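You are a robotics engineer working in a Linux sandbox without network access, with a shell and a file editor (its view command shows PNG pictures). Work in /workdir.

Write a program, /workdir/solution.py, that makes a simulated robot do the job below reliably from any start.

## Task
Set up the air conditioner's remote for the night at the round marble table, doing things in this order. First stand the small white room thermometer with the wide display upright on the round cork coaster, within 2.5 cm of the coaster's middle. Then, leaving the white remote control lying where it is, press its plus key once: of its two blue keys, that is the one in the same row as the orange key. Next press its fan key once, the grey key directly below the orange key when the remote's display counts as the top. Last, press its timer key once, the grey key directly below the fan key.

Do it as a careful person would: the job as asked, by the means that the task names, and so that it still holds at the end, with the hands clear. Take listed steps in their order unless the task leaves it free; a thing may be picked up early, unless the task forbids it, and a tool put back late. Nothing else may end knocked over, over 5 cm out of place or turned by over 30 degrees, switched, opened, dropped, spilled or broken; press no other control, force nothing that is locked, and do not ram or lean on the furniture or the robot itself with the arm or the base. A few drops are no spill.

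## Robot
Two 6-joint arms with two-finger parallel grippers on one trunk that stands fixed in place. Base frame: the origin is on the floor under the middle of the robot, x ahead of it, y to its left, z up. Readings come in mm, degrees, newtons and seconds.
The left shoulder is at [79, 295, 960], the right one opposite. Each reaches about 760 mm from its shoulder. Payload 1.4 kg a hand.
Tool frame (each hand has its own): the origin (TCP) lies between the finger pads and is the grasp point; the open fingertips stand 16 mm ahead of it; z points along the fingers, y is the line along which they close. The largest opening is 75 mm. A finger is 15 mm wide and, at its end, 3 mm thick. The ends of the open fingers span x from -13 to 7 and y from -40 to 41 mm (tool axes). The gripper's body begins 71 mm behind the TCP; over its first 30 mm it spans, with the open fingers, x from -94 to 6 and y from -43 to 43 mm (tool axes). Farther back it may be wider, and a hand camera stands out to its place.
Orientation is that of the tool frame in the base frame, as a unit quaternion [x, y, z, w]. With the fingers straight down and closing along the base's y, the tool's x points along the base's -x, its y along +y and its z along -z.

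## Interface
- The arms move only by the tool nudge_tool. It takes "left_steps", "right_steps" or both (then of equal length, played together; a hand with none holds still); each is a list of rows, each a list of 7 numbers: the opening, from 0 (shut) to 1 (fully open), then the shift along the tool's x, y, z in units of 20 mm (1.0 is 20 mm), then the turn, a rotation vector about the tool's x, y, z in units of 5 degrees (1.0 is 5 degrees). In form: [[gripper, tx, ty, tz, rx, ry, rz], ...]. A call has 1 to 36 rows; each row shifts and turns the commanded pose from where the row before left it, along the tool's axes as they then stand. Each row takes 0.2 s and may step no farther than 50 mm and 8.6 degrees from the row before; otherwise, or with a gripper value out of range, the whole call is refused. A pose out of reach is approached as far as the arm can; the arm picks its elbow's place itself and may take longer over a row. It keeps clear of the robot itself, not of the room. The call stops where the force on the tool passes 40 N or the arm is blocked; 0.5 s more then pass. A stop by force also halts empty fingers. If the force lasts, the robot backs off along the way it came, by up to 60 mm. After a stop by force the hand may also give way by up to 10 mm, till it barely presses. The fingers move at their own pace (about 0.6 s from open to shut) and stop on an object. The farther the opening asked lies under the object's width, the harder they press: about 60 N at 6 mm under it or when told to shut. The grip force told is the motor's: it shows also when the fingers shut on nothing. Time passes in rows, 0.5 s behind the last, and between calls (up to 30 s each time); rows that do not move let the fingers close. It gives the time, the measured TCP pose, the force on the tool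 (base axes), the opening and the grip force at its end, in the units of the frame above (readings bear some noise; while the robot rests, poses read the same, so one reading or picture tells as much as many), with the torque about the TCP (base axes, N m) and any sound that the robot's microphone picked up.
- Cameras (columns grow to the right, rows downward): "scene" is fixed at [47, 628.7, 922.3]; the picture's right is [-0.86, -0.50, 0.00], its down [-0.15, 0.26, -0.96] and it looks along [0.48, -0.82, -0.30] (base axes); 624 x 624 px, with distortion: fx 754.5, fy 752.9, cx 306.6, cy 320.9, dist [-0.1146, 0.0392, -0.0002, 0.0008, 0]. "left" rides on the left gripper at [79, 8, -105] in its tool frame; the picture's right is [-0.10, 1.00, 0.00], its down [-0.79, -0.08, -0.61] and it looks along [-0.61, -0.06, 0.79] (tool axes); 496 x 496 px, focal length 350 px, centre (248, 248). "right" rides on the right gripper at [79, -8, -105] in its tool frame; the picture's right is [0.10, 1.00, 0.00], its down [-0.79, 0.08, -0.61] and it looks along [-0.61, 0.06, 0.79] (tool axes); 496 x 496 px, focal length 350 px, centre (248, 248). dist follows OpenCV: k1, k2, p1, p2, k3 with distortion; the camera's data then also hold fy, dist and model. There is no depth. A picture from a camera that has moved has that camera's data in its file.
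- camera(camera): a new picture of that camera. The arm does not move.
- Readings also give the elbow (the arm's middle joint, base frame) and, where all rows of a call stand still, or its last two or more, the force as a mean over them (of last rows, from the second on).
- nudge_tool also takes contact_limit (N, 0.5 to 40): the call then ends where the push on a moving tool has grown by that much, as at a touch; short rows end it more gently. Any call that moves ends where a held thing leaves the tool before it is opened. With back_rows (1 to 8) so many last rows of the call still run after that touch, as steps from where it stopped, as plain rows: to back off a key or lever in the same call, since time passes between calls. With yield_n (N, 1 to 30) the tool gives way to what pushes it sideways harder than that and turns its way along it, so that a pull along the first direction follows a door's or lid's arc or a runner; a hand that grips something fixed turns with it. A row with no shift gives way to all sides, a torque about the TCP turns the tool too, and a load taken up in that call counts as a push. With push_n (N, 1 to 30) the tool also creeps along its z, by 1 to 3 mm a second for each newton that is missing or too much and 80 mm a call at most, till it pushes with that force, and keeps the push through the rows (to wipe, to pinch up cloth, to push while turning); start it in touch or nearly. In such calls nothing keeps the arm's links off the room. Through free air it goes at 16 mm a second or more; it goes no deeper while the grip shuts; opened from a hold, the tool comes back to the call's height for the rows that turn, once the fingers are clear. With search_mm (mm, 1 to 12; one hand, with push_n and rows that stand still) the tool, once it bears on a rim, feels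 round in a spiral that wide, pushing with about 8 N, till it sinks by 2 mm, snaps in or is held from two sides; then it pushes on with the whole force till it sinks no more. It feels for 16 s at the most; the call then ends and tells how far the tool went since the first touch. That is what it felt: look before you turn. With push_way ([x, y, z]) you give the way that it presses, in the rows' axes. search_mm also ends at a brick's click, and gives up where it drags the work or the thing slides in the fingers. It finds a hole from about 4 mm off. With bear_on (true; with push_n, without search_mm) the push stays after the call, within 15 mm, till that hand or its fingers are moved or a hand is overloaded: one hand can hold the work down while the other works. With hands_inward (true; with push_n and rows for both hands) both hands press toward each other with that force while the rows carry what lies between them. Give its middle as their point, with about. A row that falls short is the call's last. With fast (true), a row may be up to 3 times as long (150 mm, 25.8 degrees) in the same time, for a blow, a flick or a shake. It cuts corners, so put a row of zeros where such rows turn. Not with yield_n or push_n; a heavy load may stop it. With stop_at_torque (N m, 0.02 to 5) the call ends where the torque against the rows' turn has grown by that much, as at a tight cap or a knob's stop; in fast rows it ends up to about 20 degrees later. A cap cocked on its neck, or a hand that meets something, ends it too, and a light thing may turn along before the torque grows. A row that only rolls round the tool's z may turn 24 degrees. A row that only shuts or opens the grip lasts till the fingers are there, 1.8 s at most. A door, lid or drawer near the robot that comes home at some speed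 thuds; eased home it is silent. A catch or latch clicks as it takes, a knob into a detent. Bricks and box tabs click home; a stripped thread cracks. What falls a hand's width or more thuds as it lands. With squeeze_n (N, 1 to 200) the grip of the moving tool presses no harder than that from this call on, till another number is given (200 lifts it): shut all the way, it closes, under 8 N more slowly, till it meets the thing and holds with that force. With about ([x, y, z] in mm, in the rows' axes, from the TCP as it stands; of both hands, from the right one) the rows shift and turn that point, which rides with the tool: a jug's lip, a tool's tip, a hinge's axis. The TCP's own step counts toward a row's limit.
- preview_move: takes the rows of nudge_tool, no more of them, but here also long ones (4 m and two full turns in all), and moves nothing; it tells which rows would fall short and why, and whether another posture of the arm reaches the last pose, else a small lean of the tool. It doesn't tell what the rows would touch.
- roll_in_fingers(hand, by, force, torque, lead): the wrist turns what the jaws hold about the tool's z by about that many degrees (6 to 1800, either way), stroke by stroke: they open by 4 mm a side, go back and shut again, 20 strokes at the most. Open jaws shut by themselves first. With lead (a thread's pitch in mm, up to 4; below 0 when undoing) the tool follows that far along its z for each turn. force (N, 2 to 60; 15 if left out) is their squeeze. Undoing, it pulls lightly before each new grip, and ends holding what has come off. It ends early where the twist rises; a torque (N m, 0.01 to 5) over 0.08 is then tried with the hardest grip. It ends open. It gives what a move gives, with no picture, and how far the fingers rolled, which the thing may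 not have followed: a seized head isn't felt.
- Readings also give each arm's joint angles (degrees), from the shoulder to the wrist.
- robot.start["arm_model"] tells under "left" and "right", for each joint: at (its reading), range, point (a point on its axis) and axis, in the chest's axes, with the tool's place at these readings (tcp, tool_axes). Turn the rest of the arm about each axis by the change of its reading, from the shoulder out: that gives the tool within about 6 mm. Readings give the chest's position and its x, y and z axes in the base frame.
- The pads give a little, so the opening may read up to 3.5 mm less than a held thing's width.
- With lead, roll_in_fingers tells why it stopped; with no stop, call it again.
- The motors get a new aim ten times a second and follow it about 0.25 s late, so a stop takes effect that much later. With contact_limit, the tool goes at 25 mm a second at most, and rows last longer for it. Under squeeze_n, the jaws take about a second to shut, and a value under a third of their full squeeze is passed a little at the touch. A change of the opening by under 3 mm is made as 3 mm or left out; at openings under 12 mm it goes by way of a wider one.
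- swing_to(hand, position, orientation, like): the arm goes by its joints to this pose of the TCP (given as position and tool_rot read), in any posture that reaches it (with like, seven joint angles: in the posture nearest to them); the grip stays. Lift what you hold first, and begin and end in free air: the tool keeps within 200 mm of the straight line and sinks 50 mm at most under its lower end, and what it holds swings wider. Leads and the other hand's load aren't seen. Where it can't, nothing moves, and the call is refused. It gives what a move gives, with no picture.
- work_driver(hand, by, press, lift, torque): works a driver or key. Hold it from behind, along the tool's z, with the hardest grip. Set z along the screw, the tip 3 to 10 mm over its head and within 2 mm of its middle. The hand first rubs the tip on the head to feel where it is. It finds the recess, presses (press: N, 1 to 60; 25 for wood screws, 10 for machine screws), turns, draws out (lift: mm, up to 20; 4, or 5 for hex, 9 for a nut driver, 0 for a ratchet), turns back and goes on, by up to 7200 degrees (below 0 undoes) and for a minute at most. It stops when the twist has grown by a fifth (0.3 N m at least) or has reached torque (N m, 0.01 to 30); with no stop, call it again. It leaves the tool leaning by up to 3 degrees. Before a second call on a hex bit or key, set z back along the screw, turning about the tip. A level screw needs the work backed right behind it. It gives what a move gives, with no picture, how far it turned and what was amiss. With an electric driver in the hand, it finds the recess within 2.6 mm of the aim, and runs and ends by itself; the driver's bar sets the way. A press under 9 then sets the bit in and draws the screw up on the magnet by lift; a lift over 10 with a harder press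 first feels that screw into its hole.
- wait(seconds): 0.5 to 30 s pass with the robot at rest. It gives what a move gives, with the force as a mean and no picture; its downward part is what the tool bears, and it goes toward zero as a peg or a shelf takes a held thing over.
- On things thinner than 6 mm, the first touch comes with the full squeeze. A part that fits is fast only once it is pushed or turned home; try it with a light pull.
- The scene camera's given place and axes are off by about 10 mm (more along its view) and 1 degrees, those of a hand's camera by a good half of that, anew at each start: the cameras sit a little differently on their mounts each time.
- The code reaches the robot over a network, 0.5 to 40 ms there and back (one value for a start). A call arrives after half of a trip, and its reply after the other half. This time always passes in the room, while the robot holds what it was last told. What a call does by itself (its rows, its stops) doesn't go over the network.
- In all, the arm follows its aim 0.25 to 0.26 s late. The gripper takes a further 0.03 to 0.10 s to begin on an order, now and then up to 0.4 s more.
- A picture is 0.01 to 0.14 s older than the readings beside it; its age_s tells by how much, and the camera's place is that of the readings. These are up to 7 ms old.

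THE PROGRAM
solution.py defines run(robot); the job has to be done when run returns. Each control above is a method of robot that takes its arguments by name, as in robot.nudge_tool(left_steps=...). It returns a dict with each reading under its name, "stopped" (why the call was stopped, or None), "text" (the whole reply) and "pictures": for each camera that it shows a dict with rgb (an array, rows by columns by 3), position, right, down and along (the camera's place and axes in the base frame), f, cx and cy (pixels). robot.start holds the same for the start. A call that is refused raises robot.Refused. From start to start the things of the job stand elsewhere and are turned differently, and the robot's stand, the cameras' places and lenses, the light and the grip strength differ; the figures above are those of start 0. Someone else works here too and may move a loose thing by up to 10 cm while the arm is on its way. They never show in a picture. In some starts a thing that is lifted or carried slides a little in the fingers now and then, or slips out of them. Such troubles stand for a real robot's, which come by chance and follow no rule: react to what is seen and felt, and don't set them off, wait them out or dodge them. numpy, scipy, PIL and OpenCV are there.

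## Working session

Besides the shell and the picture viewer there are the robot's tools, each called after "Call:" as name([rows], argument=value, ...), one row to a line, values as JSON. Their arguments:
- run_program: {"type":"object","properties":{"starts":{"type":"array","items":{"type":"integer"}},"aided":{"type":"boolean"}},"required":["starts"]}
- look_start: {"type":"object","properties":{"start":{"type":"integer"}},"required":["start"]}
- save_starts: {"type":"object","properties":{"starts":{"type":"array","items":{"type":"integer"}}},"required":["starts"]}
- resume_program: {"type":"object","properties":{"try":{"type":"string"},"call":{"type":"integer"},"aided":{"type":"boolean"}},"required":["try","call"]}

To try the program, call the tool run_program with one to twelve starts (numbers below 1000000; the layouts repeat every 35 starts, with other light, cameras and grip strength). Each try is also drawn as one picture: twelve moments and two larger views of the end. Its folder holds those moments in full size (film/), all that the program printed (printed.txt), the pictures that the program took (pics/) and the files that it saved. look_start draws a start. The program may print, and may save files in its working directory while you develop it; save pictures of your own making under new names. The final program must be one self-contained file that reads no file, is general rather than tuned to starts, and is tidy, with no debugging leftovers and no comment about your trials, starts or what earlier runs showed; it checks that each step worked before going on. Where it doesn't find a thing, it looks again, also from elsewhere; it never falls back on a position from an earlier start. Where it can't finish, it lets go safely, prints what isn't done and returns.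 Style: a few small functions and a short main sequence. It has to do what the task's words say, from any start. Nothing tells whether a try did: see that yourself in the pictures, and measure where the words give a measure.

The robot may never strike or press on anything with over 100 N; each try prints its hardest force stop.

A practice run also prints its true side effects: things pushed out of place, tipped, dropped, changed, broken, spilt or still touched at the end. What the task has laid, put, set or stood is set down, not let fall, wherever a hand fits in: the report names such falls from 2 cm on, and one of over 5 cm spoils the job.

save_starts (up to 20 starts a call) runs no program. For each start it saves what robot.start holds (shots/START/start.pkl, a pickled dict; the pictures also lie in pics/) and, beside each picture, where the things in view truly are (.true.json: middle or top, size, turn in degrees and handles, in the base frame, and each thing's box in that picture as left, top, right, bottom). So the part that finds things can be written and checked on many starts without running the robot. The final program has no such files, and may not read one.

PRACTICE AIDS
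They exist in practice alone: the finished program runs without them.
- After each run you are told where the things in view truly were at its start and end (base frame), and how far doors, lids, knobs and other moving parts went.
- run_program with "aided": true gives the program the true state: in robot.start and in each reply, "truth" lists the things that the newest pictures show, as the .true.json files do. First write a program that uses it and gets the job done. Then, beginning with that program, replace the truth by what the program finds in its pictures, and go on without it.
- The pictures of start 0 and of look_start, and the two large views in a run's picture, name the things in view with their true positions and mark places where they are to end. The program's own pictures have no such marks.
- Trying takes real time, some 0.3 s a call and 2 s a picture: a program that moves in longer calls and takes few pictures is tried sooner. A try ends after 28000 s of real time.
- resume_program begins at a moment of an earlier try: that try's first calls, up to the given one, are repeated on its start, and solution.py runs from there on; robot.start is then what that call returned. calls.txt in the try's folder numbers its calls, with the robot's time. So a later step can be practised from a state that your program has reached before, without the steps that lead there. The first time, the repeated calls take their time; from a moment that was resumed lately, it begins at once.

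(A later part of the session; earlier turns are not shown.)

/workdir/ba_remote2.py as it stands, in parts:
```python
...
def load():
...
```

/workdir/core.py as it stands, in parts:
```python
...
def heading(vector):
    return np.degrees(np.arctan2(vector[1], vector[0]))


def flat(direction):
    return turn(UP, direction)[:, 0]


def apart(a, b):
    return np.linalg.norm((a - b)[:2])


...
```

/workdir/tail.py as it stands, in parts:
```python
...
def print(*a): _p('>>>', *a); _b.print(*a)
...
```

View /workdir/pics/m.png

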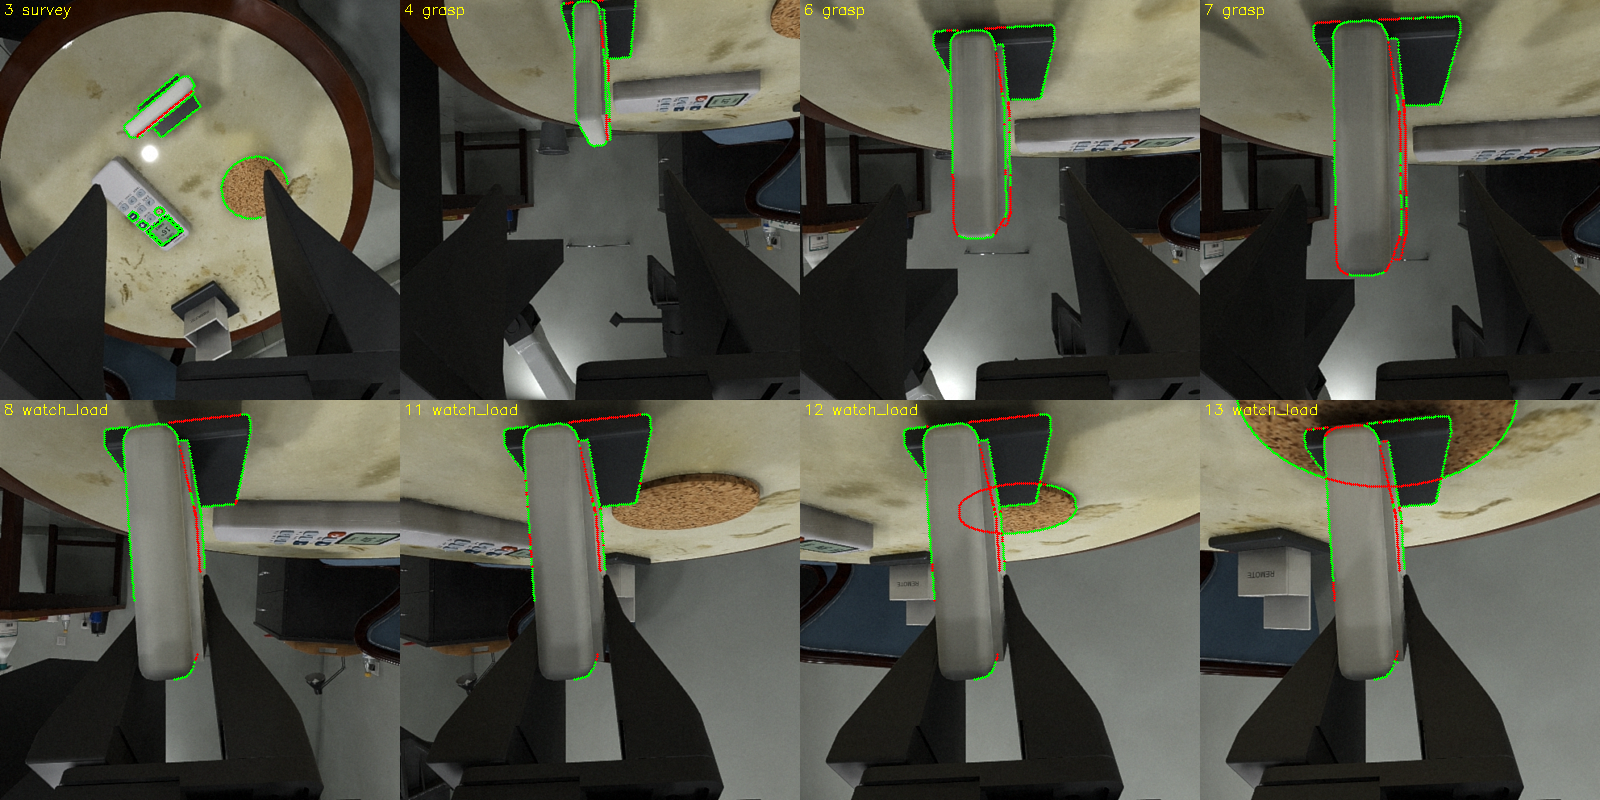

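```bash
cd /workdir; cat t_rem.py | head -40; ls runs; for r in runs/019_* runs/012_*; do echo $r; grep -E "look[0-9]+ left|held|thermometer|coaster|LEAN" $r/log.txt | sed -E 's/ fing .*//; s/ +/ /g' | cut -c1-110 | awk '/look/{printf "\n%s",$0; next}{printf " |%s",$0}' | grep -E "grasp|watch" | cut -c1-230 | sed -n '1,4p;9,12p'; done 2>&1 | head -90
```

```text
import pickle,numpy as np,sys
from core import *
import core
np.set_printoptions(suppress=True,precision=1,linewidth=180)
def restore(l):
    v=View(l['reply']['pictures'][l['side']]); mount=Pose(*l['mount']); tool=Pose(*l['tool']); v.camera=Pose(*l['camera'])
    v.hide(fingers(l['opening'],[FINGERTIP,FINGER_ROOT]),tool); v.hidden[int(v.project(placed(tool,(6,0,-55)))[1]):]=1
    v.table=l['table'] if l['table'] is not None else tool.at
    return v,tool
if __name__=='__main__':
  for run in sys.argv[1:]:
    d=pickle.load(open(f'runs/{run}/looks.pkl','rb'))
    for i,l in enumerate(d['looks']):
        if 'remote' not in l['found']: continue
        v,tool=restore(l); old=Pose(*l['found']['remote'])
        rs=[refine(v,REMOTE,Pose(old.at+dd,old.axes)) for dd in ((0,0,0),(4,4,0),(-4,3,4),(0,-5,-3))]
        r=max(rs,key=lambda r:r.match); tip=(placed(tool,(6,0,16))-r.pose.at)@r.pose.axes
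        print(i,l['where'],old.at,r.pose.at,r.pose.axes[:2,2]*57.3,f'{r.match:.2f}/{r.seen:.2f}','spread',np.array([np.linalg.norm(q.pose.at-r.pose.at) for q in rs]),'tip',tip)
003_start0
004_start0
005_start3
006_start3
007_start0
007_start1
007_start24
007_start3
008_start0
008_start24
008_start3
009_start24
010_start24
011_start1
011_start2
011_start3
012_start0
012_start1
012_start17
012_start23
012_start9
013_start9
014_start9
015_start0
015_start1
016_start0
017_start0
018_start0
018_start1
019_start12
019_start24
019_start6
019_start9
runs/019_start12
 look3 left grasp tcp [316.1 115.9 684.3] err [-1.3 -0.8] dz -2.9 tab 0.45/0.04 | thermometer 0.83/0.74 at [320.6 -1.7 544. ] yaw -2.1 up [-1.3 -0.2]
 look4 left grasp tcp [319.8 61.6 650.2] err [-1.3 -0.8] dz -2.9 tab 0.49/0.03 | thermometer 0.83/0.74 at [321.1 -5.1 544.1] yaw -1.8 up [-1.8 0. ]
 look5 left grasp tcp [312.7 23.5 624. ] err [-1.3 -0.8] dz -2.9 tab 0.52/0.03 | thermometer 0.81/0.75 at [322.3 -6.4 545.1] yaw -2.0 up [-2.2 0.1]
 look6 left grasp tcp [313.4 -2.6 611.6] err [-1.3 -0.8] dz -2.9 tab 0.49/0.02 | thermometer 0.78/0.75 at [322.2 -7. 545.3] yaw -1.9 up [-2.2 0.2]
 look11 left watch_load tcp [446.6 89.3 641.3] err [-1.3 -0.8] dz -2.9 tab 0.11/0.03 | held 0.95/0.63 at [452.3 92.7 574.8] up [-0.4 -0.1] moved [ 0.2 -0.1 -0.2] | coaster 1.00/0.28 at [521.1 65.5 543.9] yaw -9.3 up [ 0.4 -0.6]
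 look12 left watch_load tcp [494.1 74.3 634.1] err [-1.3 -0.8] dz -2.9 tab 0.11/0.03 | held 0.91/0.63 at [499.2 77.7 567.5] up [-0. 0.1] moved [-0. 0.1 -0. ] | coaster 1.00/0.40 at [519.5 66. 543.3] yaw -1.1 up [ 0.2 -1.6]
 look13 left watch_load tcp [510.9 65.1 629.6] err [-1.3 -0.8] dz -2.9 tab 0.17/0.02 | held 0.90/0.63 at [516.1 68.4 563.1] up [-0. 0.1] moved [ 0. -0. 0.1] | coaster 1.00/0.33 at [519.1 65.7 543.1] yaw 1.1 up [-1.3 -1. ]
 look14 left watch_load tcp [510.8 64.1 620.2] err [-1.3 -0.8] dz -2.9 tab 0.07/0.02 | held 0.92/0.63 at [515.6 67.5 553.6] up [ 0.4 -0.1] moved [ 0.1 -0.1 0.1] | coaster 1.00/0.43 at [519.3 64.4 543.4] yaw 2.3 up [-0.2 -1.4]
runs/019_start24
 look3 left grasp tcp [444.7 254.8 684.4] err [2.2 2.2] dz -1.1 tab 0.51/0.26 | thermometer 0.78/0.74 at [447.8 153.8 550.8] yaw -0.4 up [ 0.5 -0.1]
 look4 left grasp tcp [443.2 220.5 657.7] err [2.2 2.2] dz -1.1 tab 0.47/0.22 | thermometer 0.92/0.75 at [447.8 150. 550.5] yaw -1.0 up [0.1 0. ]
 look5 left grasp tcp [443.4 176.6 630.2] err [2.2 2.2] dz -1.1 tab 0.35/0.07 | thermometer 0.76/0.75 at [447.8 149.3 551.2] yaw -1.3 up [0.1 0.1]
 look6 left grasp tcp [442.8 151.8 619. ] err [2.2 2.2] dz -1.1 tab 0.39/0.04 | thermometer 0.62/0.74 at [447.7 148.1 551.7] yaw -1.0 up [0.2 0.2]
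 look11 left watch_load tcp [551.9 164.2 644.7] err [2.2 2.2] dz -1.1 tab 0.43/0.03 | held 0.76/0.64 at [557.2 167.8 577.2] up [-0.5 -0.3] moved [-0.2 -0.9 -0.2] | coaster 1.00/0.35 at [643.3 156.8 545.5] yaw 3.8 up [0.4 0.4]
 look12 left watch_load tcp [613.9 158.3 633.4] err [2.2 2.2] dz -1.1 tab 0.49/0.02 | held 0.69/0.63 at [619.2 162.6 566.2] up [-0.8 0. ] moved [0.1 0.9 0.2] | coaster 1.00/0.39 at [629.5 161.9 551.8] yaw 1.2 up [ 0.5 -1.7]
 look13 left watch_load tcp [620.7 158.1 637.1] err [2.2 2.2] dz -1.1 tab 0.50/0.02 | held 0.73/0.61 at [624.5 162.6 569.8] up [0.5 0.1] moved [0.1 0.1 0. ] | coaster 1.00/0.33 at [629.2 162.3 552.2] yaw 1.9 up [-0.4 -1.5]
 look14 left watch_load tcp [619.3 159.1 629.2] err [2.2 2.2] dz -1.1 tab 0.50/0.02 | held 0.83/0.64 at [622.6 162.8 561.8] up [ 1. -0.1] moved [-0.1 -0.7 -0.1] | coaster 1.00/0.42 at [629.7 161.9 551.8] yaw 3.7 up [ 0.7 -1.8]
runs/019_start6
 look3 left grasp tcp [368.7 209.1 693.1] err [-0.9 -0.1] dz -3.8 tab 0.35/0.39 | thermometer 0.76/0.67 at [364. 104.7 542.2] yaw -0.5 up [ 0.6 -0.4]
 look4 left grasp tcp [360. 169.5 648.1] err [-0.9 -0.1] dz -3.8 tab 0.41/0.34 | thermometer 0.88/0.76 at [364.4 100.9 541.3] yaw -0.3 up [ 0.1 -0.2]
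 look5 left grasp tcp [360.2 127.5 621.9] err [-0.9 -0.1] dz -3.8 tab 0.41/0.25 | thermometer 0.86/0.76 at [366.3 101.5 541.8] yaw -0.1 up [-0. -0.2]
 look6 left grasp tcp [359.7 106.9 607.5] err [-0.9 -0.1] dz -3.8 tab 0.36/0.18 | thermometer 0.71/0.76 at [365.4 99.2 542.4] yaw -0.3 up [-0. -0.1]
 look11 left watch_load tcp [402. 74. 635.7] err [-0.9 -0.1] dz -3.8 tab 0.25/0.04 | held 0.95/0.58 at [410.6 75.2 570.4] up [ 0.4 -0.2] moved [ 0. 0. -0.] | coaster 1.00/0.38 at [481.7 31.2 542.8] yaw 2.6 up [ 0.9 -0. ]
 look12 left watch_load tcp [455.1 40.1 637.4] err [-0.9 -0.1] dz -3.8 tab 0.23/0.03 | held 0.94/0.58 at [464.5 40.7 572.2] up [-0.5 0.2] moved [-0. 0. -0.] | coaster 1.00/0.32 at [480.6 31.9 543.4] yaw 2.1 up [0.8 0.2]
 look13 left watch_load tcp [468.1 32.9 628.3] err [-0.9 -0.1] dz -3.8 tab 0.22/0.03 | held 0.96/0.58 at [477.1 33.9 563.1] up [-0.1 0. ] moved [0. 0. 0.] | coaster 1.00/0.33 at [480.7 32.9 543.4] yaw 8.4 up [0.1 0.4]
 look14 left watch_load tcp [466.7 35.3 618.1] err [-0.9 -0.1] dz -3.8 tab 0.21/0.02 | held 0.99/0.58 at [474.4 37.3 552.7] up [ 1.1 -0.8] moved [0.1 0. 0. ] | coaster 0.99/0.51 at [481.3 31.7 544.3] yaw 3.9 up [0.8 0. ]
runs/019_start9
 look4 left grasp tcp [300.4 216.8 687.6] err [3.3 1.9] dz -0.3 tab 0.43/0.12 | thermometer 0.83/0.70 at [308.7 119. 545. ] yaw -2.5 up [-2.7 -3.5]
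 look5 left grasp tcp [305.2 180.1 648.1] err [3.3 1.9] dz -0.3 tab 0.37/0.05 | thermometer 0.75/0.74 at [308.4 111.4 548.8] yaw -2.5 up [-3.2 -2.8]
 look6 left grasp tcp [298.5 134.5 628.1] err [3.3 1.9] dz -0.3 tab 0.35/0.03 | thermometer 0.75/0.75 at [308.5 107. 554. ] yaw -2.3 up [-3.4 -2.2]
 look7 left grasp tcp [298.1 111.1 620.5] err [3.3 1.9] dz -0.3 tab 0.42/0.03 | thermometer 0.60/0.74 at [306.9 103.4 556. ] yaw -3.3 up [-3.5 -1.8]
 look12 left watch_load tcp [396.1 152.1 635.9] err [3.3 1.9] dz -0.3 tab 0.10/0.03 | held 0.71/0.54 at [406.5 153.7 572.5] up [-0. 0.1] moved [-0. -0.1 -0. ] | coaster 0.98/0.43 at [524.5 121.4 554.3] yaw 0.6 up [-3.3 -0.5]
 look13 left watch_load tcp [488.5 126.6 639.6] err [3.3 1.9] dz -0.3 tab 0.04/0.02 | held 0.71/0.54 at [499.4 128.5 576.2] up [ 0. -0.3] moved [ 0.4 -0.1 0. ] | coaster 1.00/0.29 at [485.5 134.4 563.3] yaw -0.5 up [-2.6 -2.7] |>>
 look19 left grasp tcp [459. 142.7 686.7] err [3.2 2.7] dz -4.9 tab 0.65/0.03 | thermometer 0.72/0.75 at [549.3 116.4 563.5] yaw 67.8 up [ 5. -5.5]
 look20 left grasp tcp [489.4 127.7 666.3] err [3.2 2.7] dz -4.9 tab 0.61/0.02 | thermometer 0.73/0.76 at [548.3 114.7 563.9] yaw 68.7 up [ 4.8 -5.2]
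runs/012_start0
 look3 left grasp tcp [435.2 256. 703. ] err [2.9 1.9] dz -2.7 tab 0.43/0.36 | thermometer 0.63/0.55 at [441.9 181.9 550.6] yaw -5.4 up [-3.2 0.6]
 look4 left grasp tcp [436.8 249.6 655.8] err [0.8 6.3] dz -2.0 tab 0.53/0.44 | thermometer 0.47/0.76 at [431.1 183. 549.2] yaw -8.4 up [ 0.3 -0.8]
 look5 left grasp tcp [427.6 213.2 627.1] err [0.9 5.9] dz -2.9 tab 0.61/0.35 | thermometer NONE ['0.55/0.51', '0.53/0.51', '0.52/0.51'] |>>> Starting over: the thermometer is no longer where it was.
 look7 left grasp tcp [433.7 255.3 690.8] err [2.7 1.9] dz -2.4 tab 0.42/0.39 | thermometer 0.73/0.73 at [440.4 168.2 545.9] yaw -2.4 up [-3.6 -2.5]
 look12 left watch_load tcp [428.1 165.3 625.8] err [1.2 6.8] dz -10.6 tab 0.52/0.24 | held 0.69/0.55 at [433.2 156.1 561.9] up [ 0.5 -0.1] moved [ 0.1 -1.5 -0.1]
 look13 left watch_load tcp [429. 165. 634.4] err [1.2 6.8] dz -10.6 tab 0.48/0.23 | held 0.71/0.55 at [434.5 155.7 570.5] up [ 0.1 -0.2] moved [ 0. -0. -0.]
 look14 left watch_load tcp [472.3 139.6 643.4] err [1.2 6.8] dz -10.6 tab 0.03/0.20 | held 0.77/0.55 at [482.4 133. 579.6] up [-1.1 0. ] moved [ 0. -0.3 -0.1]
 look15 left watch_load tcp [503.4 111.3 631.9] err [1.2 6.8] dz -10.6 tab 0.14/0.05 | held 0.73/0.55 at [512.7 109.2 567.6] up [ 1.2 -0.3] moved [-0.2 0.3 -0. ]
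runs/012_start1
 look4 left grasp tcp [395.2 100.6 684.7] err [ 0.6 -1. ] dz -3.4 tab 0.13/0.15 | thermometer 0.72/0.75 at [410.2 -3.7 545. ] yaw -0.8 up [-1.7 -0.4]
 look5 left grasp tcp [406.5 60.6 653.4] err [ 0.6 -1. ] dz -3.4 tab 0.03/0.05 | thermometer 0.68/0.73 at [408.3 -7.4 544.9] yaw -1.1 up [-1.9 -0.3]
 look6 left grasp tcp [401.2 19. 624.8] err [ 0.6 -1. ] dz -3.4 tab 0.15/0.03 | thermometer 0.66/0.74 at [406.9 -9.1 545.9] yaw -1.6 up [-2.2 -0.2]
 look7 left grasp tcp [399.9 -3.4 609.6] err [ 0.6 -1. ] dz -3.4 tab 0.16/0.03 | thermometer 0.48/0.75 at [405.9 -7.6 547.3] yaw -3.3 up [-2.3 -0.9]
 look12 left watch_load tcp [480.7 43.8 655.6] err [ 0.6 -1. ] dz -3.4 tab 0.35/0.03 | held 0.73/0.53 at [488.6 42.5 568.5] up [-0.1 1.4] moved [-0.8 0.7 -0.2]
 look13 left watch_load tcp [530. 57. 671.1] err [ 0.6 -1. ] dz -3.4 tab 0.68/0.02 | held 0.86/0.55 at [541.4 58.9 583.6] up [-0.5 -1. ] moved [ 1.8 -1. -0.6] | coaster 1.00/0.30 at [607.1 30.9 546.9] yaw 0.3 up [ 0.1 -0.9]
 look14 left watch_load tcp [574.5 40.7 661.6] err [ 0.6 -1. ] dz -3.4 tab 0.66/0.02 | held 0.85/0.55 at [585.1 41. 573.9] up [-0. 0.1] moved [ 0.1 -0.1 -0.1] | coaster 1.00/0.28 at [607.3 34.8 546.3] yaw 0.6 up [-1.4 -0.7]
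 look15 left watch_load tcp [592.3 33.8 652.5] err [ 0.6 -1. ] dz -3.4 tab 0.70/0.02 | held 0.85/0.55 at [601.6 32.6 565.1] up [0.8 1.2] moved [-1.4 -1.4 0.3] | coaster 1.00/0.26 at [607. 35. 545.9] yaw 1.2 up [-1.4 -0.8]
runs/012_start17
 look3 left grasp tcp [584.3 17.1 746.1] err [2. 0.2] dz -1.8 tab 0.84/0.03 | thermometer NONE ['0.47/0.54', '0.46/0.53', '0.46/0.52'] |>>> Starting over: the thermometer is no longer where it was.
 look5 left grasp tcp [293.6 159.2 693.7] err [2. 0.2] dz -2.2 tab 0.47/0.11 | thermometer 0.78/0.75 at [298.3 60.5 552.6] yaw 2.1 up [1.6 0.2]
 look6 left grasp tcp [290.8 125.9 660.5] err [2. 0.2] dz -2.2 tab 0.45/0.04 | thermometer 0.94/0.75 at [295. 58.7 552.3] yaw 0.9 up [1.7 0.2]
 look7 left grasp tcp [291.4 85.9 631.4] err [2. 0.2] dz -2.2 tab 0.45/0.03 | thermometer 0.76/0.73 at [294. 57.8 552.4] yaw 1.2 up [1.9 0.4]
 look12 left watch_load tcp [316.1 77.5 641.1] err [2. 0.2] dz -2.2 tab 0.25/0.06 | held 0.80/0.56 at [324.2 73.9 577.6] up [-0.8 0.6] moved [ 0.3 -0.8 -0.3]
 look13 left watch_load tcp [339.9 103.2 635.4] err [2. 0.2] dz -2.2 tab 0.00/0.19 | held 0.74/0.56 at [347.1 103.3 571.9] up [ 0.5 -0.3] moved [-0.5 0.6 0.1]
 look14 left watch_load tcp [360.5 121.3 634.6] err [2. 0.2] dz -2.2 tab 0.12/0.18 | held 0.78/0.56 at [367.4 124.2 571.3] up [ 0.3 -0.5] moved [-0.2 0.2 0.2] | coaster 1.00/0.40 at [435. 78.3 550.5] yaw -14.4 up [1.2 0.9]
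 look15 left watch_load tcp [403.5 91.9 633.4] err [2. 0.2] dz -2.2 tab 0.10/0.05 | held 0.78/0.56 at [410.2 94.3 569.9] up [0.4 0.1] moved [ 0.2 -0.1 -0.1] | coaster 0.95/0.56 at [434.9 78.9 550.9] yaw 8.1 up [1.4 0.7]
runs/012_start23
 look3 left grasp tcp [489.7 80.1 697.9] err [-0.2 2.9] dz -4.3 tab 0.40/0.11 | thermometer 0.78/0.59 at [492. -15.2 544.4] yaw -0.4 up [ 0. -0.5]
 look4 left grasp tcp [482.6 50.4 649.8] err [-0.2 2.9] dz -4.3 tab 0.23/0.05 | thermometer 0.73/0.74 at [491. -21. 544.4] yaw -0.0 up [-0. -0.9]
 look5 left grasp tcp [485.6 5.5 623.6] err [-0.2 2.9] dz -4.3 tab 0.25/0.03 | thermometer 0.76/0.74 at [491.5 -23.6 547.1] yaw 0.4 up [-0.2 -0.4]
 look6 left grasp tcp [487.4 -18.7 609.6] err [-0.2 2.9] dz -4.3 tab 0.07/0.03 | thermometer 0.69/0.74 at [490.3 -25.9 548.8] yaw -0.0 up [-0.4 -0.3]
 look11 left watch_load tcp [510.3 72.5 634.5] err [-0.2 2.9] dz -4.3 tab 0.27/0.03 | held 0.69/0.56 at [517.9 73.4 571.8] up [ 0.5 -0.3] moved [-0.2 0.2 0.1]
 look12 left watch_load tcp [521.1 113. 634.7] err [-0.2 2.9] dz -4.3 tab 0.25/0.02 | held 0.74/0.56 at [528.2 116.3 572. ] up [0.3 0.1] moved [-0.2 0.1 -0. ] | coaster 0.90/0.40 at [610.7 97.8 548.5] yaw -5.3 up [-0.6 -0.4]
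 look13 left watch_load tcp [584.3 102.8 647.9] err [-0.2 2.9] dz -4.3 tab 0.49/0.01 | held 0.82/0.55 at [593.6 105.7 585.7] up [-2. 0.7] moved [ 0.3 -0.1 0.2] | coaster 1.00/0.24 at [597.6 97. 552.6] yaw 0.2 up [-0.8 -0.1]
 look14 left watch_load tcp [587.6 97. 634.5] err [-0.2 2.9] dz -4.3 tab 0.43/0.02 | held 0.85/0.56 at [594.5 100.5 572. ] up [0.1 0.1] moved [-0. 0. -0.] | coaster 1.00/0.37 at [597.4 93.5 552.6] yaw 3.1 up [ 0. -0.5]
runs/012_start9
 look3 left grasp tcp [309.9 42.9 756.5] err [3. 2.] dz -9.7 tab 0.89/0.17 | thermometer 0.46/0.50 at [343.6 -14.4 556.4] yaw -86.6 up [ 0.4 -0.6]
 look4 left grasp tcp [309.7 43. 756.2] err [3. 1.8] dz -9.8 tab 0.89/0.17 | thermometer NONE ['0.46/0.50', '0.46/0.51', '0.46/0.52'] |>>> Starting over: the thermometer is no longer where it was.
 look6 left grasp tcp [304.8 43.9 757.7] err [3.1 1.9] dz -10.2 tab 0.89/0.19 | thermometer 0.49/0.57 at [346.6 -14.9 554.1] yaw -86.9 up [ 0.7 -1.1]
 look7 left grasp tcp [304.8 43.9 757.5] err [3.1 1.9] dz -10.3 tab 0.88/0.19 | thermometer 0.47/0.57 at [346.5 -0.6 555. ] yaw 93.2 up [-1.2 -1.5]
```

```bash
cd /workdir; for r in runs/019_start12 runs/019_start24 runs/019_start6 runs/018_start0 runs/018_start1; do echo $r; grep -E "look[0-9]+ right|remote|SIGHT" $r/log.txt | sed -E 's/ fing .*//; s/ +/ /g' | cut -c1-110 | awk '/look/{printf "\n%s",$0; next}{printf " |%s",$0}' | grep -E "right" | cut -c1-230 | sed -n '2,9p'; done 2>&1 | head -90
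```

```text
runs/019_start12
 look16 right survey tcp [ 387. -127.6 843.7] err [0.9 3.3] dz -3.0 tab 0.96/0.42 | remote 1.00/0.78 at [442.4 -53.3 549.8] yaw 7.2 up [-0.1 0. ]
 look17 right hover tcp [497.1 -53. 635.3] err [0.9 3.3] dz -3.0 tab 0.09/0.02 | remote 1.00/0.95 at [448. -53.2 554.9] yaw 5.7 up [-0.6 0.7] |SIGHT plus 39.5 [2. 0.9 0. ] lean 25
 look18 right hover tcp [489.4 -56.1 624.9] err [0.9 3.3] dz -3.0 tab 0.07/0.02 | remote 1.00/1.00 at [447.2 -52.8 554.4] yaw 5.9 up [-0.6 0.6] |SIGHT plus 29.7 [ 2.6 0.4 -0. ] lean 25
 look19 right hover tcp [481.6 -60.2 613.4] err [0.9 3.3] dz -3.0 tab 0.09/0.02 | remote 1.00/0.91 at [446.4 -52.5 554.2] yaw 6.0 up [-0.4 0.7] |SIGHT plus 18.4 [1.8 0.6 0. ] lean 23
 look20 right hover tcp [476.5 -62.7 605.7] err [0.9 3.3] dz -3.0 tab 0.09/0.02 | remote 1.00/0.85 at [446. -52.3 554. ] yaw 6.1 up [-0.4 0.6] |SIGHT plus 10.9 [0.4 0.6 0. ] lean 22
 look21 right hover tcp [475.5 -13.8 640.4] err [0.9 3.3] dz -3.0 tab 0.34/0.02 | remote 1.00/0.89 at [449.1 -49.9 555.9] yaw 5.5 up [-1. 0.3] |SIGHT fan 44.2 [3.2 1.3 0. ] lean 26
 look22 right hover tcp [473.7 -13.7 637.2] err [0.9 3.3] dz -3.0 tab 0.33/0.02 | remote 1.00/0.91 at [448.2 -49.7 555.4] yaw 5.6 up [-0.8 0.5] |SIGHT fan 41.6 [2.2 1. 0. ] lean 26
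 look23 right hover tcp [458. -23.7 614.5] err [0.9 3.3] dz -3.0 tab 0.30/0.02 | remote 1.00/1.00 at [447.3 -49.3 554.4] yaw 5.9 up [-0.7 0.3] |SIGHT fan 19.7 [3.9 0.9 0. ] lean 23
runs/019_start24
 look16 right survey tcp [ 384.8 -126.3 841.4] err [0.3 0.9] dz -2.0 tab 0.95/0.84 | remote 0.96/0.71 at [496.2 -11.3 548.7] yaw 3.1 up [0.5 0.3]
 look17 right hover tcp [551.2 -8.6 631.7] err [0.3 0.9] dz -2.0 tab 0.00/0.02 | remote 1.00/1.00 at [495.2 -2.4 551.2] yaw 2.8 up [ 0.1 -0.5] |SIGHT plus 40.2 [-6.3 8.9 0. ] lean 25
 look18 right hover tcp [533.5 -9.2 620.5] err [0.3 0.9] dz -2.0 tab 0.00/0.02 | remote 1.00/1.00 at [495. -2.8 550.9] yaw 2.8 up [ 0.1 -0.4] |SIGHT plus 29.3 [ 3. 0.5 -0. ] lean 22
 look19 right hover tcp [526.7 -12.8 609.8] err [0.3 0.9] dz -2.0 tab 0.00/0.02 | remote 1.00/0.91 at [495. -3.1 550.6] yaw 2.8 up [ 0.1 -0.5] |SIGHT plus 18.9 [ 3. -0.3 0. ] lean 21
 look20 right hover tcp [524.8 -13.9 602.2] err [0.3 0.9] dz -2.0 tab 0.00/0.02 | remote 1.00/0.88 at [494.5 -3.6 550.3] yaw 2.8 up [ 0.2 -0.4] |SIGHT plus 11.7 [-1.3 -0.6 0. ] lean 21
 look21 right hover tcp [527.5 37.7 637.9] err [0.3 0.9] dz -2.0 tab 0.20/0.02 | remote 0.99/0.91 at [493.6 -1.3 551.8] yaw 2.5 up [ 0. -0.6] |SIGHT fan 45.5 [-8.4 2.7 0. ] lean 26
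 look22 right hover tcp [512.8 28.6 629.4] err [0.3 0.9] dz -2.0 tab 0.17/0.02 | remote 1.00/1.00 at [493.3 -1.6 550.9] yaw 2.7 up [ 0. -0.6] |SIGHT fan 37.8 [5.9 1.5 0. ] lean 22
 look23 right hover tcp [507.8 26. 613.7] err [0.3 0.9] dz -2.0 tab 0.07/0.02 | remote 1.00/1.00 at [493.6 -2.2 550.8] yaw 2.7 up [ 0. -0.6] |SIGHT fan 22.2 [-0.2 -0.1 0. ] lean 22
runs/019_start6
 look16 right survey tcp [ 398.3 -144.9 845.9] err [-2.4 0.3] dz -1.1 tab 0.97/0.35 | remote 1.00/0.99 at [ 395. -109.7 550.5] yaw 4.1 up [-0.5 0.1]
 look17 right hover tcp [ 447.5 -112.6 638.9] err [-2.4 0.3] dz -1.1 tab 0.07/0.02 | remote 1.00/0.98 at [ 395.3 -109.2 551.5] yaw 4.8 up [-0.2 0.7] |SIGHT plus 46.7 [15.1 1.7 0. ] lean 25
 look18 right hover tcp [ 442.6 -113.7 619.8] err [-2.4 0.3] dz -1.1 tab 0.05/0.02 | remote 1.00/1.00 at [ 394.9 -108.9 551.4] yaw 4.8 up [-0.1 0.5] |SIGHT plus 27.8 [1.1 1.3 0. ] lean 26
 look19 right hover tcp [ 433.1 -117.3 609.1] err [-2.4 0.3] dz -1.1 tab 0.05/0.02 | remote 1.00/0.94 at [ 394.1 -108.8 551.1] yaw 4.7 up [0. 0.5] |SIGHT plus 17.4 [0.5 1. 0. ] lean 24
 look20 right hover tcp [ 425.5 -119.4 602.3] err [-2.4 0.3] dz -1.1 tab 0.06/0.02 | remote 1.00/0.88 at [ 393.8 -108.2 550.9] yaw 4.7 up [0. 0.5] |SIGHT plus 10.8 [1.4 0.4 0. ] lean 23
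 look21 right hover tcp [423.2 -72.2 638.9] err [-2.4 0.3] dz -1.1 tab 0.27/0.02 | remote 1.00/0.95 at [ 394.9 -106.3 552.9] yaw 4.7 up [-0.1 0.5] |SIGHT fan 45.7 [13.2 1. 0. ] lean 26
 look22 right hover tcp [422.9 -70.2 630.5] err [-2.4 0.3] dz -1.1 tab 0.18/0.02 | remote 1.00/0.97 at [ 394.5 -106.9 552.2] yaw 4.7 up [0. 0.6] |SIGHT fan 38.1 [ 4. -0.8 0. ] lean 27
 look23 right hover tcp [408.8 -79.1 611.1] err [-2.4 0.3] dz -1.1 tab 0.15/0.02 | remote 1.00/0.98 at [ 393.7 -106.7 551.5] yaw 4.6 up [0.1 0.4] |SIGHT fan 19.3 [ 2.7 -0.1 0. ] lean 25
runs/018_start0
runs/018_start1
```

```bash
cd /workdir; cut -c1-330 runs/019_start9/log.txt | sed -n '120,175p'
```

```text
    mv l n2 ~[ 4.8 -2.   4.7] -> [542.2 110.  652.7] F [-0.8, 1.1, -3.5] w 19.2 el 109 t 99.1    
  look23 left watch_load tcp [541.1 110.1 647.7] err [3.2 2.7] dz -4.9 tab 0.47/0.07 fing [  5.   -7.6 -12.8] 0.53
     held 0.73/0.52 at [543.1 112.9 582.7] up [2.6 1.2] moved [ 1.3 -3.5  0.9]
    mv l n2 ~[1.6 0.4 1.1] -> [550.1 109.1 660.7] F [2.5, -0.1, -3.1] w 19.2 el 109 t 100.2    
  look24 left watch_load tcp [548.9 109.1 655.6] err [3.2 2.7] dz -4.9 tab 0.57/0.08 fing [  5.   -7.6 -12.8] 0.53
     held 0.76/0.51 at [554.5 112.2 590.8] up [-0.7  1.1] moved [ 0.1 -0.1 -0. ]
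    mv l n5 ~[-49.6  14.8  -9.4] -> [495.1 125.6 642.1] F [2.5, -0.3, -4.3] w 19.2 el 120 t 102.0    
  look25 left watch_load tcp [494.2 126.1 637. ] err [3.2 2.7] dz -4.9 tab 0.29/0.07 fing [  5.   -7.6 -12.8] 0.53
     held 0.67/0.52 at [498.2 130.7 572.2] up [ 0.9 -0.4] moved [0.1 0.  0. ]
    mv l n4 ~[-38.3  11.    3.3] -> [458.8 135.4 647.7] F [1.0, -0.1, -4.5] w 19.2 el 130 t 103.5    
  look26 left watch_load tcp [458.1 135.4 642.6] err [3.2 2.7] dz -4.9 tab 0.25/0.07 fing [  5.   -7.6 -12.8] 0.53
     held 0.71/0.52 at [463.4 139.7 577.9] up [-0.4 -0.2] moved [-0.1  0.   0.1]
    mv l n4 ~[-39.   12.7  -5.2] -> [427.8 145.4 650.8] F [1.4, 0.0, -0.2] w 19.2 el 137 t 105.0    
  look27 left watch_load tcp [426.8 145.4 645.7] err [3.2 2.7] dz -4.9 tab 0.22/0.07 fing [  5.   -7.6 -12.8] 0.53
     held 0.68/0.52 at [432.5 149.2 581. ] up [-0.6  0.3] moved [ 0.1 -0.1 -0. ]
     coaster 1.00/0.26 at [511.4 126.8 552.2] yaw 3.9 up [-1.8 -0.1]
    mv l n6 ~[ 56.6 -12.9  -5.2] -> [482.9 130.8 648.4] F [-1.2, 0.0, 1.8] w 19.2 el 125 t 107.1    
  look28 left watch_load tcp [481.8 130.9 643.4] err [3.2 2.7] dz -4.9 tab 0.28/0.07 fing [  5.   -7.6 -12.8] 0.53
     held 0.72/0.52 at [487.7 135.  578.8] up [-0.9  0.1] moved [0. 0. 0.]
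     coaster 0.99/0.23 at [486.5 134.1 559.7] yaw 3.8 up [-1.9 -2.5]
>>> Starting over: the coaster is no longer where it was.
    mv l n2 ~[-0.  0. -3.] -> [482.1 131.8 645.3] F [-1.0, 0.5, 2.1] w 19.2 el 124 t 108.3    
    mv l n2 ~[-0.  0. -3.] -> [480.1 131.7 641.2] F [-1.3, 1.2, 2.6] w 19.2 el 124 t 109.3    
    mv l n2 ~[-0.  0. -3.] -> [479.2 131.6 638.4] F [-0.9, 0.0, 2.0] w 19.2 el 124 t 110.2    
    mv l n2 ~[ 0. -0. -3.] -> [482.7 131.  638. ] F [-1.0, 0.4, 5.2] w 19.2 el 123 t 111.1    
    mv l n2 ~[ 0. -0. -3.] -> [485.8 129.6 638.3] F [-0.8, 0.3, 5.1] w 19.2 el 123 t 112.0    
    mv l n2 ~[ 0. -0. -3.] -> [487.4 129.4 638.9] F [-2.4, 0.3, 5.8] w 19.2 el 122 t 113.0    
    mv l n2 ~[ 0. -0. -3.] -> [490.1 128.3 639.2] F [-0.6, -0.4, 6.2] w 19.2 el 122 t 113.9    
    mv l n2 ~[ 0. -0. -3.] -> [493.  127.9 639.5] F [-2.1, 0.2, 7.5] w 19.2 el 121 t 114.8    
    mv l n2 ~[ 0. -0. -3.] -> [496.1 127.  639.8] F [-1.5, 0.4, 8.0] w 19.2 el 121 t 115.7    
    mv l n2 ~[ 0. -0. -3.] -> [498.7 125.8 640.1] F [-2.1, 0.6, 8.3] w 19.2 el 120 t 116.6    
    mv l n2 ~[ 0. -0. -3.] -> [500.6 124.4 640.1] F [-1.0, 1.2, 7.6] w 19.2 el 120 t 117.6    
    mv l n2 ~[ 0. -0. -3.] -> [503.2 123.6 640.6] F [-1.5, 0.6, 9.4] w 19.2 el 119 t 118.5    
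    mv l n2 ~[ 0. -0. -3.] -> [504.8 122.8 640.7] F [-1.9, 0.1, 9.3] w 19.2 el 119 t 119.4    
    mv l n2 ~[ 0. -0. -3.] -> [507.8 122.4 640.9] F [-1.4, 0.1, 9.6] w 19.2 el 118 t 120.3    
    mv l n2 ~[ 0. -0. -3.] -> [509.3 121.3 641. ] F [-1.9, 1.3, 9.7] w 19.2 el 118 t 121.2    
    mv l n2 ~[ 0. -0. -3.] -> [509.6 121.2 641. ] F [-2.6, 1.4, 10.9] w 19.2 el 118 t 122.2    
    mv l n2 ~[ 0. -0. -3.] -> [511.7 120.6 641.4] F [-2.4, 1.1, 10.5] w 19.2 el 117 t 123.1    
    mv l n2 ~[ 0. -0. -3.] -> [513.7 119.4 641.6] F [-2.1, 0.9, 11.5] w 19.2 el 116 t 124.0    
    mv l n2 ~[ 0. -0. -3.] -> [515.7 118.8 641.5] F [-1.5, 0.9, 11.1] w 19.2 el 116 t 124.9    
    mv l n3 ~[0. 0. 0.] -> [485.7 130.1 598.6] F [-0.3, 1.2, 1.2] w 33.2 el 116 t 126.2    
    mv l n3 ~[0. 0. 0.] -> [485.2 130.3 597.9] F [0.2, 1.2, 1.5] w 75.2 el 116 t 127.6    
    mv l n7 ~[-58.3  22.   62.7] -> [424.4 152.4 643. ] F [-0.2, -0.5, -4.3] w 75.2 el 137 t 129.3    left hand out of reach, approached as far as the arm can: row 6 (row 6: joint 4 at its end (1 is at the shoulder); short by 8.0 mm and 0.0 degrees)
>>> Traceback (most recent call last):
  File "solution.py", line 568, in stand_thermometer
    coaster = carry(hand, coaster, remote)
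  File "solution.py", line 528, in carry
    coaster = track(view, COASTER, coaster, leeway)
  File "solution.py", line 449, in track
    raise Trouble(f"the {model.name} is no longer where it was")
<run_path>.Trouble: the coaster is no longer where it was

During handling of the above exception, another exception occurred:

Traceback (most recent call last):
  File "solution.py", line 689, in run
```

```bash
cd /workdir; ls shots | tr '\n' ' '; cat > t_clear.py <<'E'
import json,glob,numpy as np
from core import *
np.set_printoptions(suppress=True,precision=0)
for s in sorted(map(int,(p.split('/')[1] for p in glob.glob('shots/*')))):
    T={}
    for f in glob.glob(f'shots/{s}/pics/*.true.json'):
        d=json.load(open(f))
        for t in (d if isinstance(d,list) else d.get('things',[])): T[t['name']]=t
    if s==0: print(T)
    g=lambda k:[np.array(v.get('middle') or v.get('top')) for n,v in T.items() if k(n)]
    print(s,{n:np.array(v.get('middle') or v.get('top'))[:2] for n,v in T.items() if 'key' not in n and ('therm' in n or 'coaster' in n or 'remote' in n)})
E
python3 t_clear.py | cut -c1-900 | sed 's/array//g'
```

```text
0 1 10 11 12 13 14 15 16 17 18 19 2 20 21 22 23 24 3 4 5 6 7 8 9 {'room thermometer': {'name': 'room thermometer', 'centre': [434.0, 161.0, 592.0], 'size': [92.0, 50.0, 84.0], 'yaw': -90.0, 'tilt': 0, 'foot_top_z': [550.0, 634.0], 'box': [134, 81, 254, 146]}, 'coaster': {'name': 'coaster', 'centre': [630.0, 81.0, 553.0], 'size': [100.0, 100.0, 6.0], 'yaw': -135.0, 'tilt': 0, 'foot_top_z': [550.0, 556.0], 'box': [157, 240, 198, 302]}, 'white remote plus key': {'name': 'white remote plus key', 'centre': [518.0, -79.0, 573.0], 'handles': [[518.0, -79.0, 574.0]], 'moves': 'slides', 'axis': [0.0, 0.0, -1.0], 'now': -0.0, 'shut_open': [0.0, 1.0]},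 'white remote fan key': {'name': 'white remote fan key', 'centre': [496.0, -45.0, 573.0], 'handles': [[496.0, -45.0, 574.0]], 'moves': 'slides', 'axis': [0.0, 0.0, -1.0], 'now': -0.0, 'shut_open': [0.0, 1.0], 'box': [0, 186, 14, 197]}, 'white remote timer key': {'name': 'white remote timer key', 'centre': [477.0, Traceback (most recent call last):
  File "/workdir/t_clear.py", line 11, in <module>
    print(s,{n:np.array(v.get('middle') or v.get('top'))[:2] for n,v in T.items() if 'key' not in n and ('therm' in n or 'coaster' in n or 'remote' in n)})
               ~~~~~~~~~~~~~~~~~~~~~~~~~~~~~~~~~~~~~~~~~^^^^
IndexError: too many indices for array: array is 0-dimensional, but 1 were indexed
```

```bash
cd /workdir; cat > t_clear.py <<'E'
import json,glob,numpy as np
from core import *
np.set_printoptions(suppress=True,precision=0)
for s in sorted(map(int,(p.split('/')[1] for p in glob.glob('shots/*')))):
    T={}
    for f in glob.glob(f'shots/{s}/pics/*.true.json'):
        d=json.load(open(f))
        for t in (d if isinstance(d,list) else d.get('things',[])): T[t['name']]=np.array(t['centre'])
    try: th,co,fan=T['room thermometer'],T['coaster'],T['white remote fan key']
    except KeyError as e: print(s,'missing',e); continue
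    L,R=np.array([79,295,550.]),np.array([79,-295,550.])
    d=flat(heading(fan-R)); e=flat(heading(co-L))
    pts=[fan+d*k for k in np.arange(0,90,5)]; tp=[co+e*k for k in np.arange(-45,46,5)]
    print(s,'th',th[:2],'co',co[:2],'r',round(apart(co,L)),'fan',fan[:2],'clear',round(min(apart(a,b) for a in pts for b in tp)))
E
python3 t_clear.py
```

```text
Traceback (most recent call last):
  File "/workdir/t_clear.py", line 8, in <module>
    for t in (d if isinstance(d,list) else d.get('things',[])): T[t['name']]=np.array(t['centre'])
                                                                                      ~^^^^^^^^^^
KeyError: 'centre'
```

```bash
cd /workdir; sed -i "s/np.array(t\['centre'\])/np.array(t.get('centre',[0,0,0]))/" t_clear.py; python3 t_clear.py
```

```text
0 th [434. 161.] co [630.  81.] r 591 fan [496. -45.] clear 99
1 th [406.  -2.] co [601.  38.] r 582 fan [396. -95.] clear 142
2 th [472. 125.] co [584.  81.] r 548 fan [446. -45.] clear 98
3 th [344.  61.] co [671.  94.] r 625 fan [446. -45.] clear 154
4 th [377.  19.] co [656. 113.] r 605 fan [496. -45.] clear 135
5 th [402. 155.] co [642. 124.] r 588 fan [446. -45.] clear 158
6 th [366. 103.] co [478.  38.] r 475 fan [396. -95.] clear 79
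7 th [357.  47.] co [543.  89.] r 508 fan [446. -45.] clear 90
8 th [381.  80.] co [614.  67.] r 582 fan [446. -45.] clear 99
9 th [309. 111.] co [480. 139.] r 430 fan [396.   5.] clear 79
10 th [351. 105.] co [618. 140.] r 561 fan [396.   5.] clear 147
11 th [464. 133.] co [587.  92.] r 547 fan [496. -45.] clear 93
12 th [320.   0.] co [515.  67.] r 492 fan [446. -45.] clear 56
13 th [430.  31.] co [642.  40.] r 618 fan [496. -95.] clear 118
14 th [341.  39.] co [593.  74.] r 559 fan [446. -45.] clear 96
15 th [339.  38.] co [546.  80.] r 514 fan [396. -45.] clear 101
16 th [423. 131.] co [654.  63.] r 620 fan [496. -45.] clear 92
17 th [303.  60.] co [437.  84.] r 416 fan [446. -45.] clear 71
18 th [386. 157.] co [660.  57.] r 628 fan [446. -45.] clear 124
19 th [487.  66.] co [610.  40.] r 589 fan [446. -95.] clear 124
20 th [459.  62.] co [598.  87.] r 559 fan [446. -45.] clear 109
21 th [398. 179.] co [572. 120.] r 523 fan [446.   5.] clear 78
22 th [404.  29.] co [614.  63.] r 583 fan [396. -95.] clear 167
23 th [492. -13.] co [598. 103.] r 553 fan [396. -95.] clear 190
24 th [448. 153.] co [628. 160.] r 565 fan [496.   5.] clear 117
```

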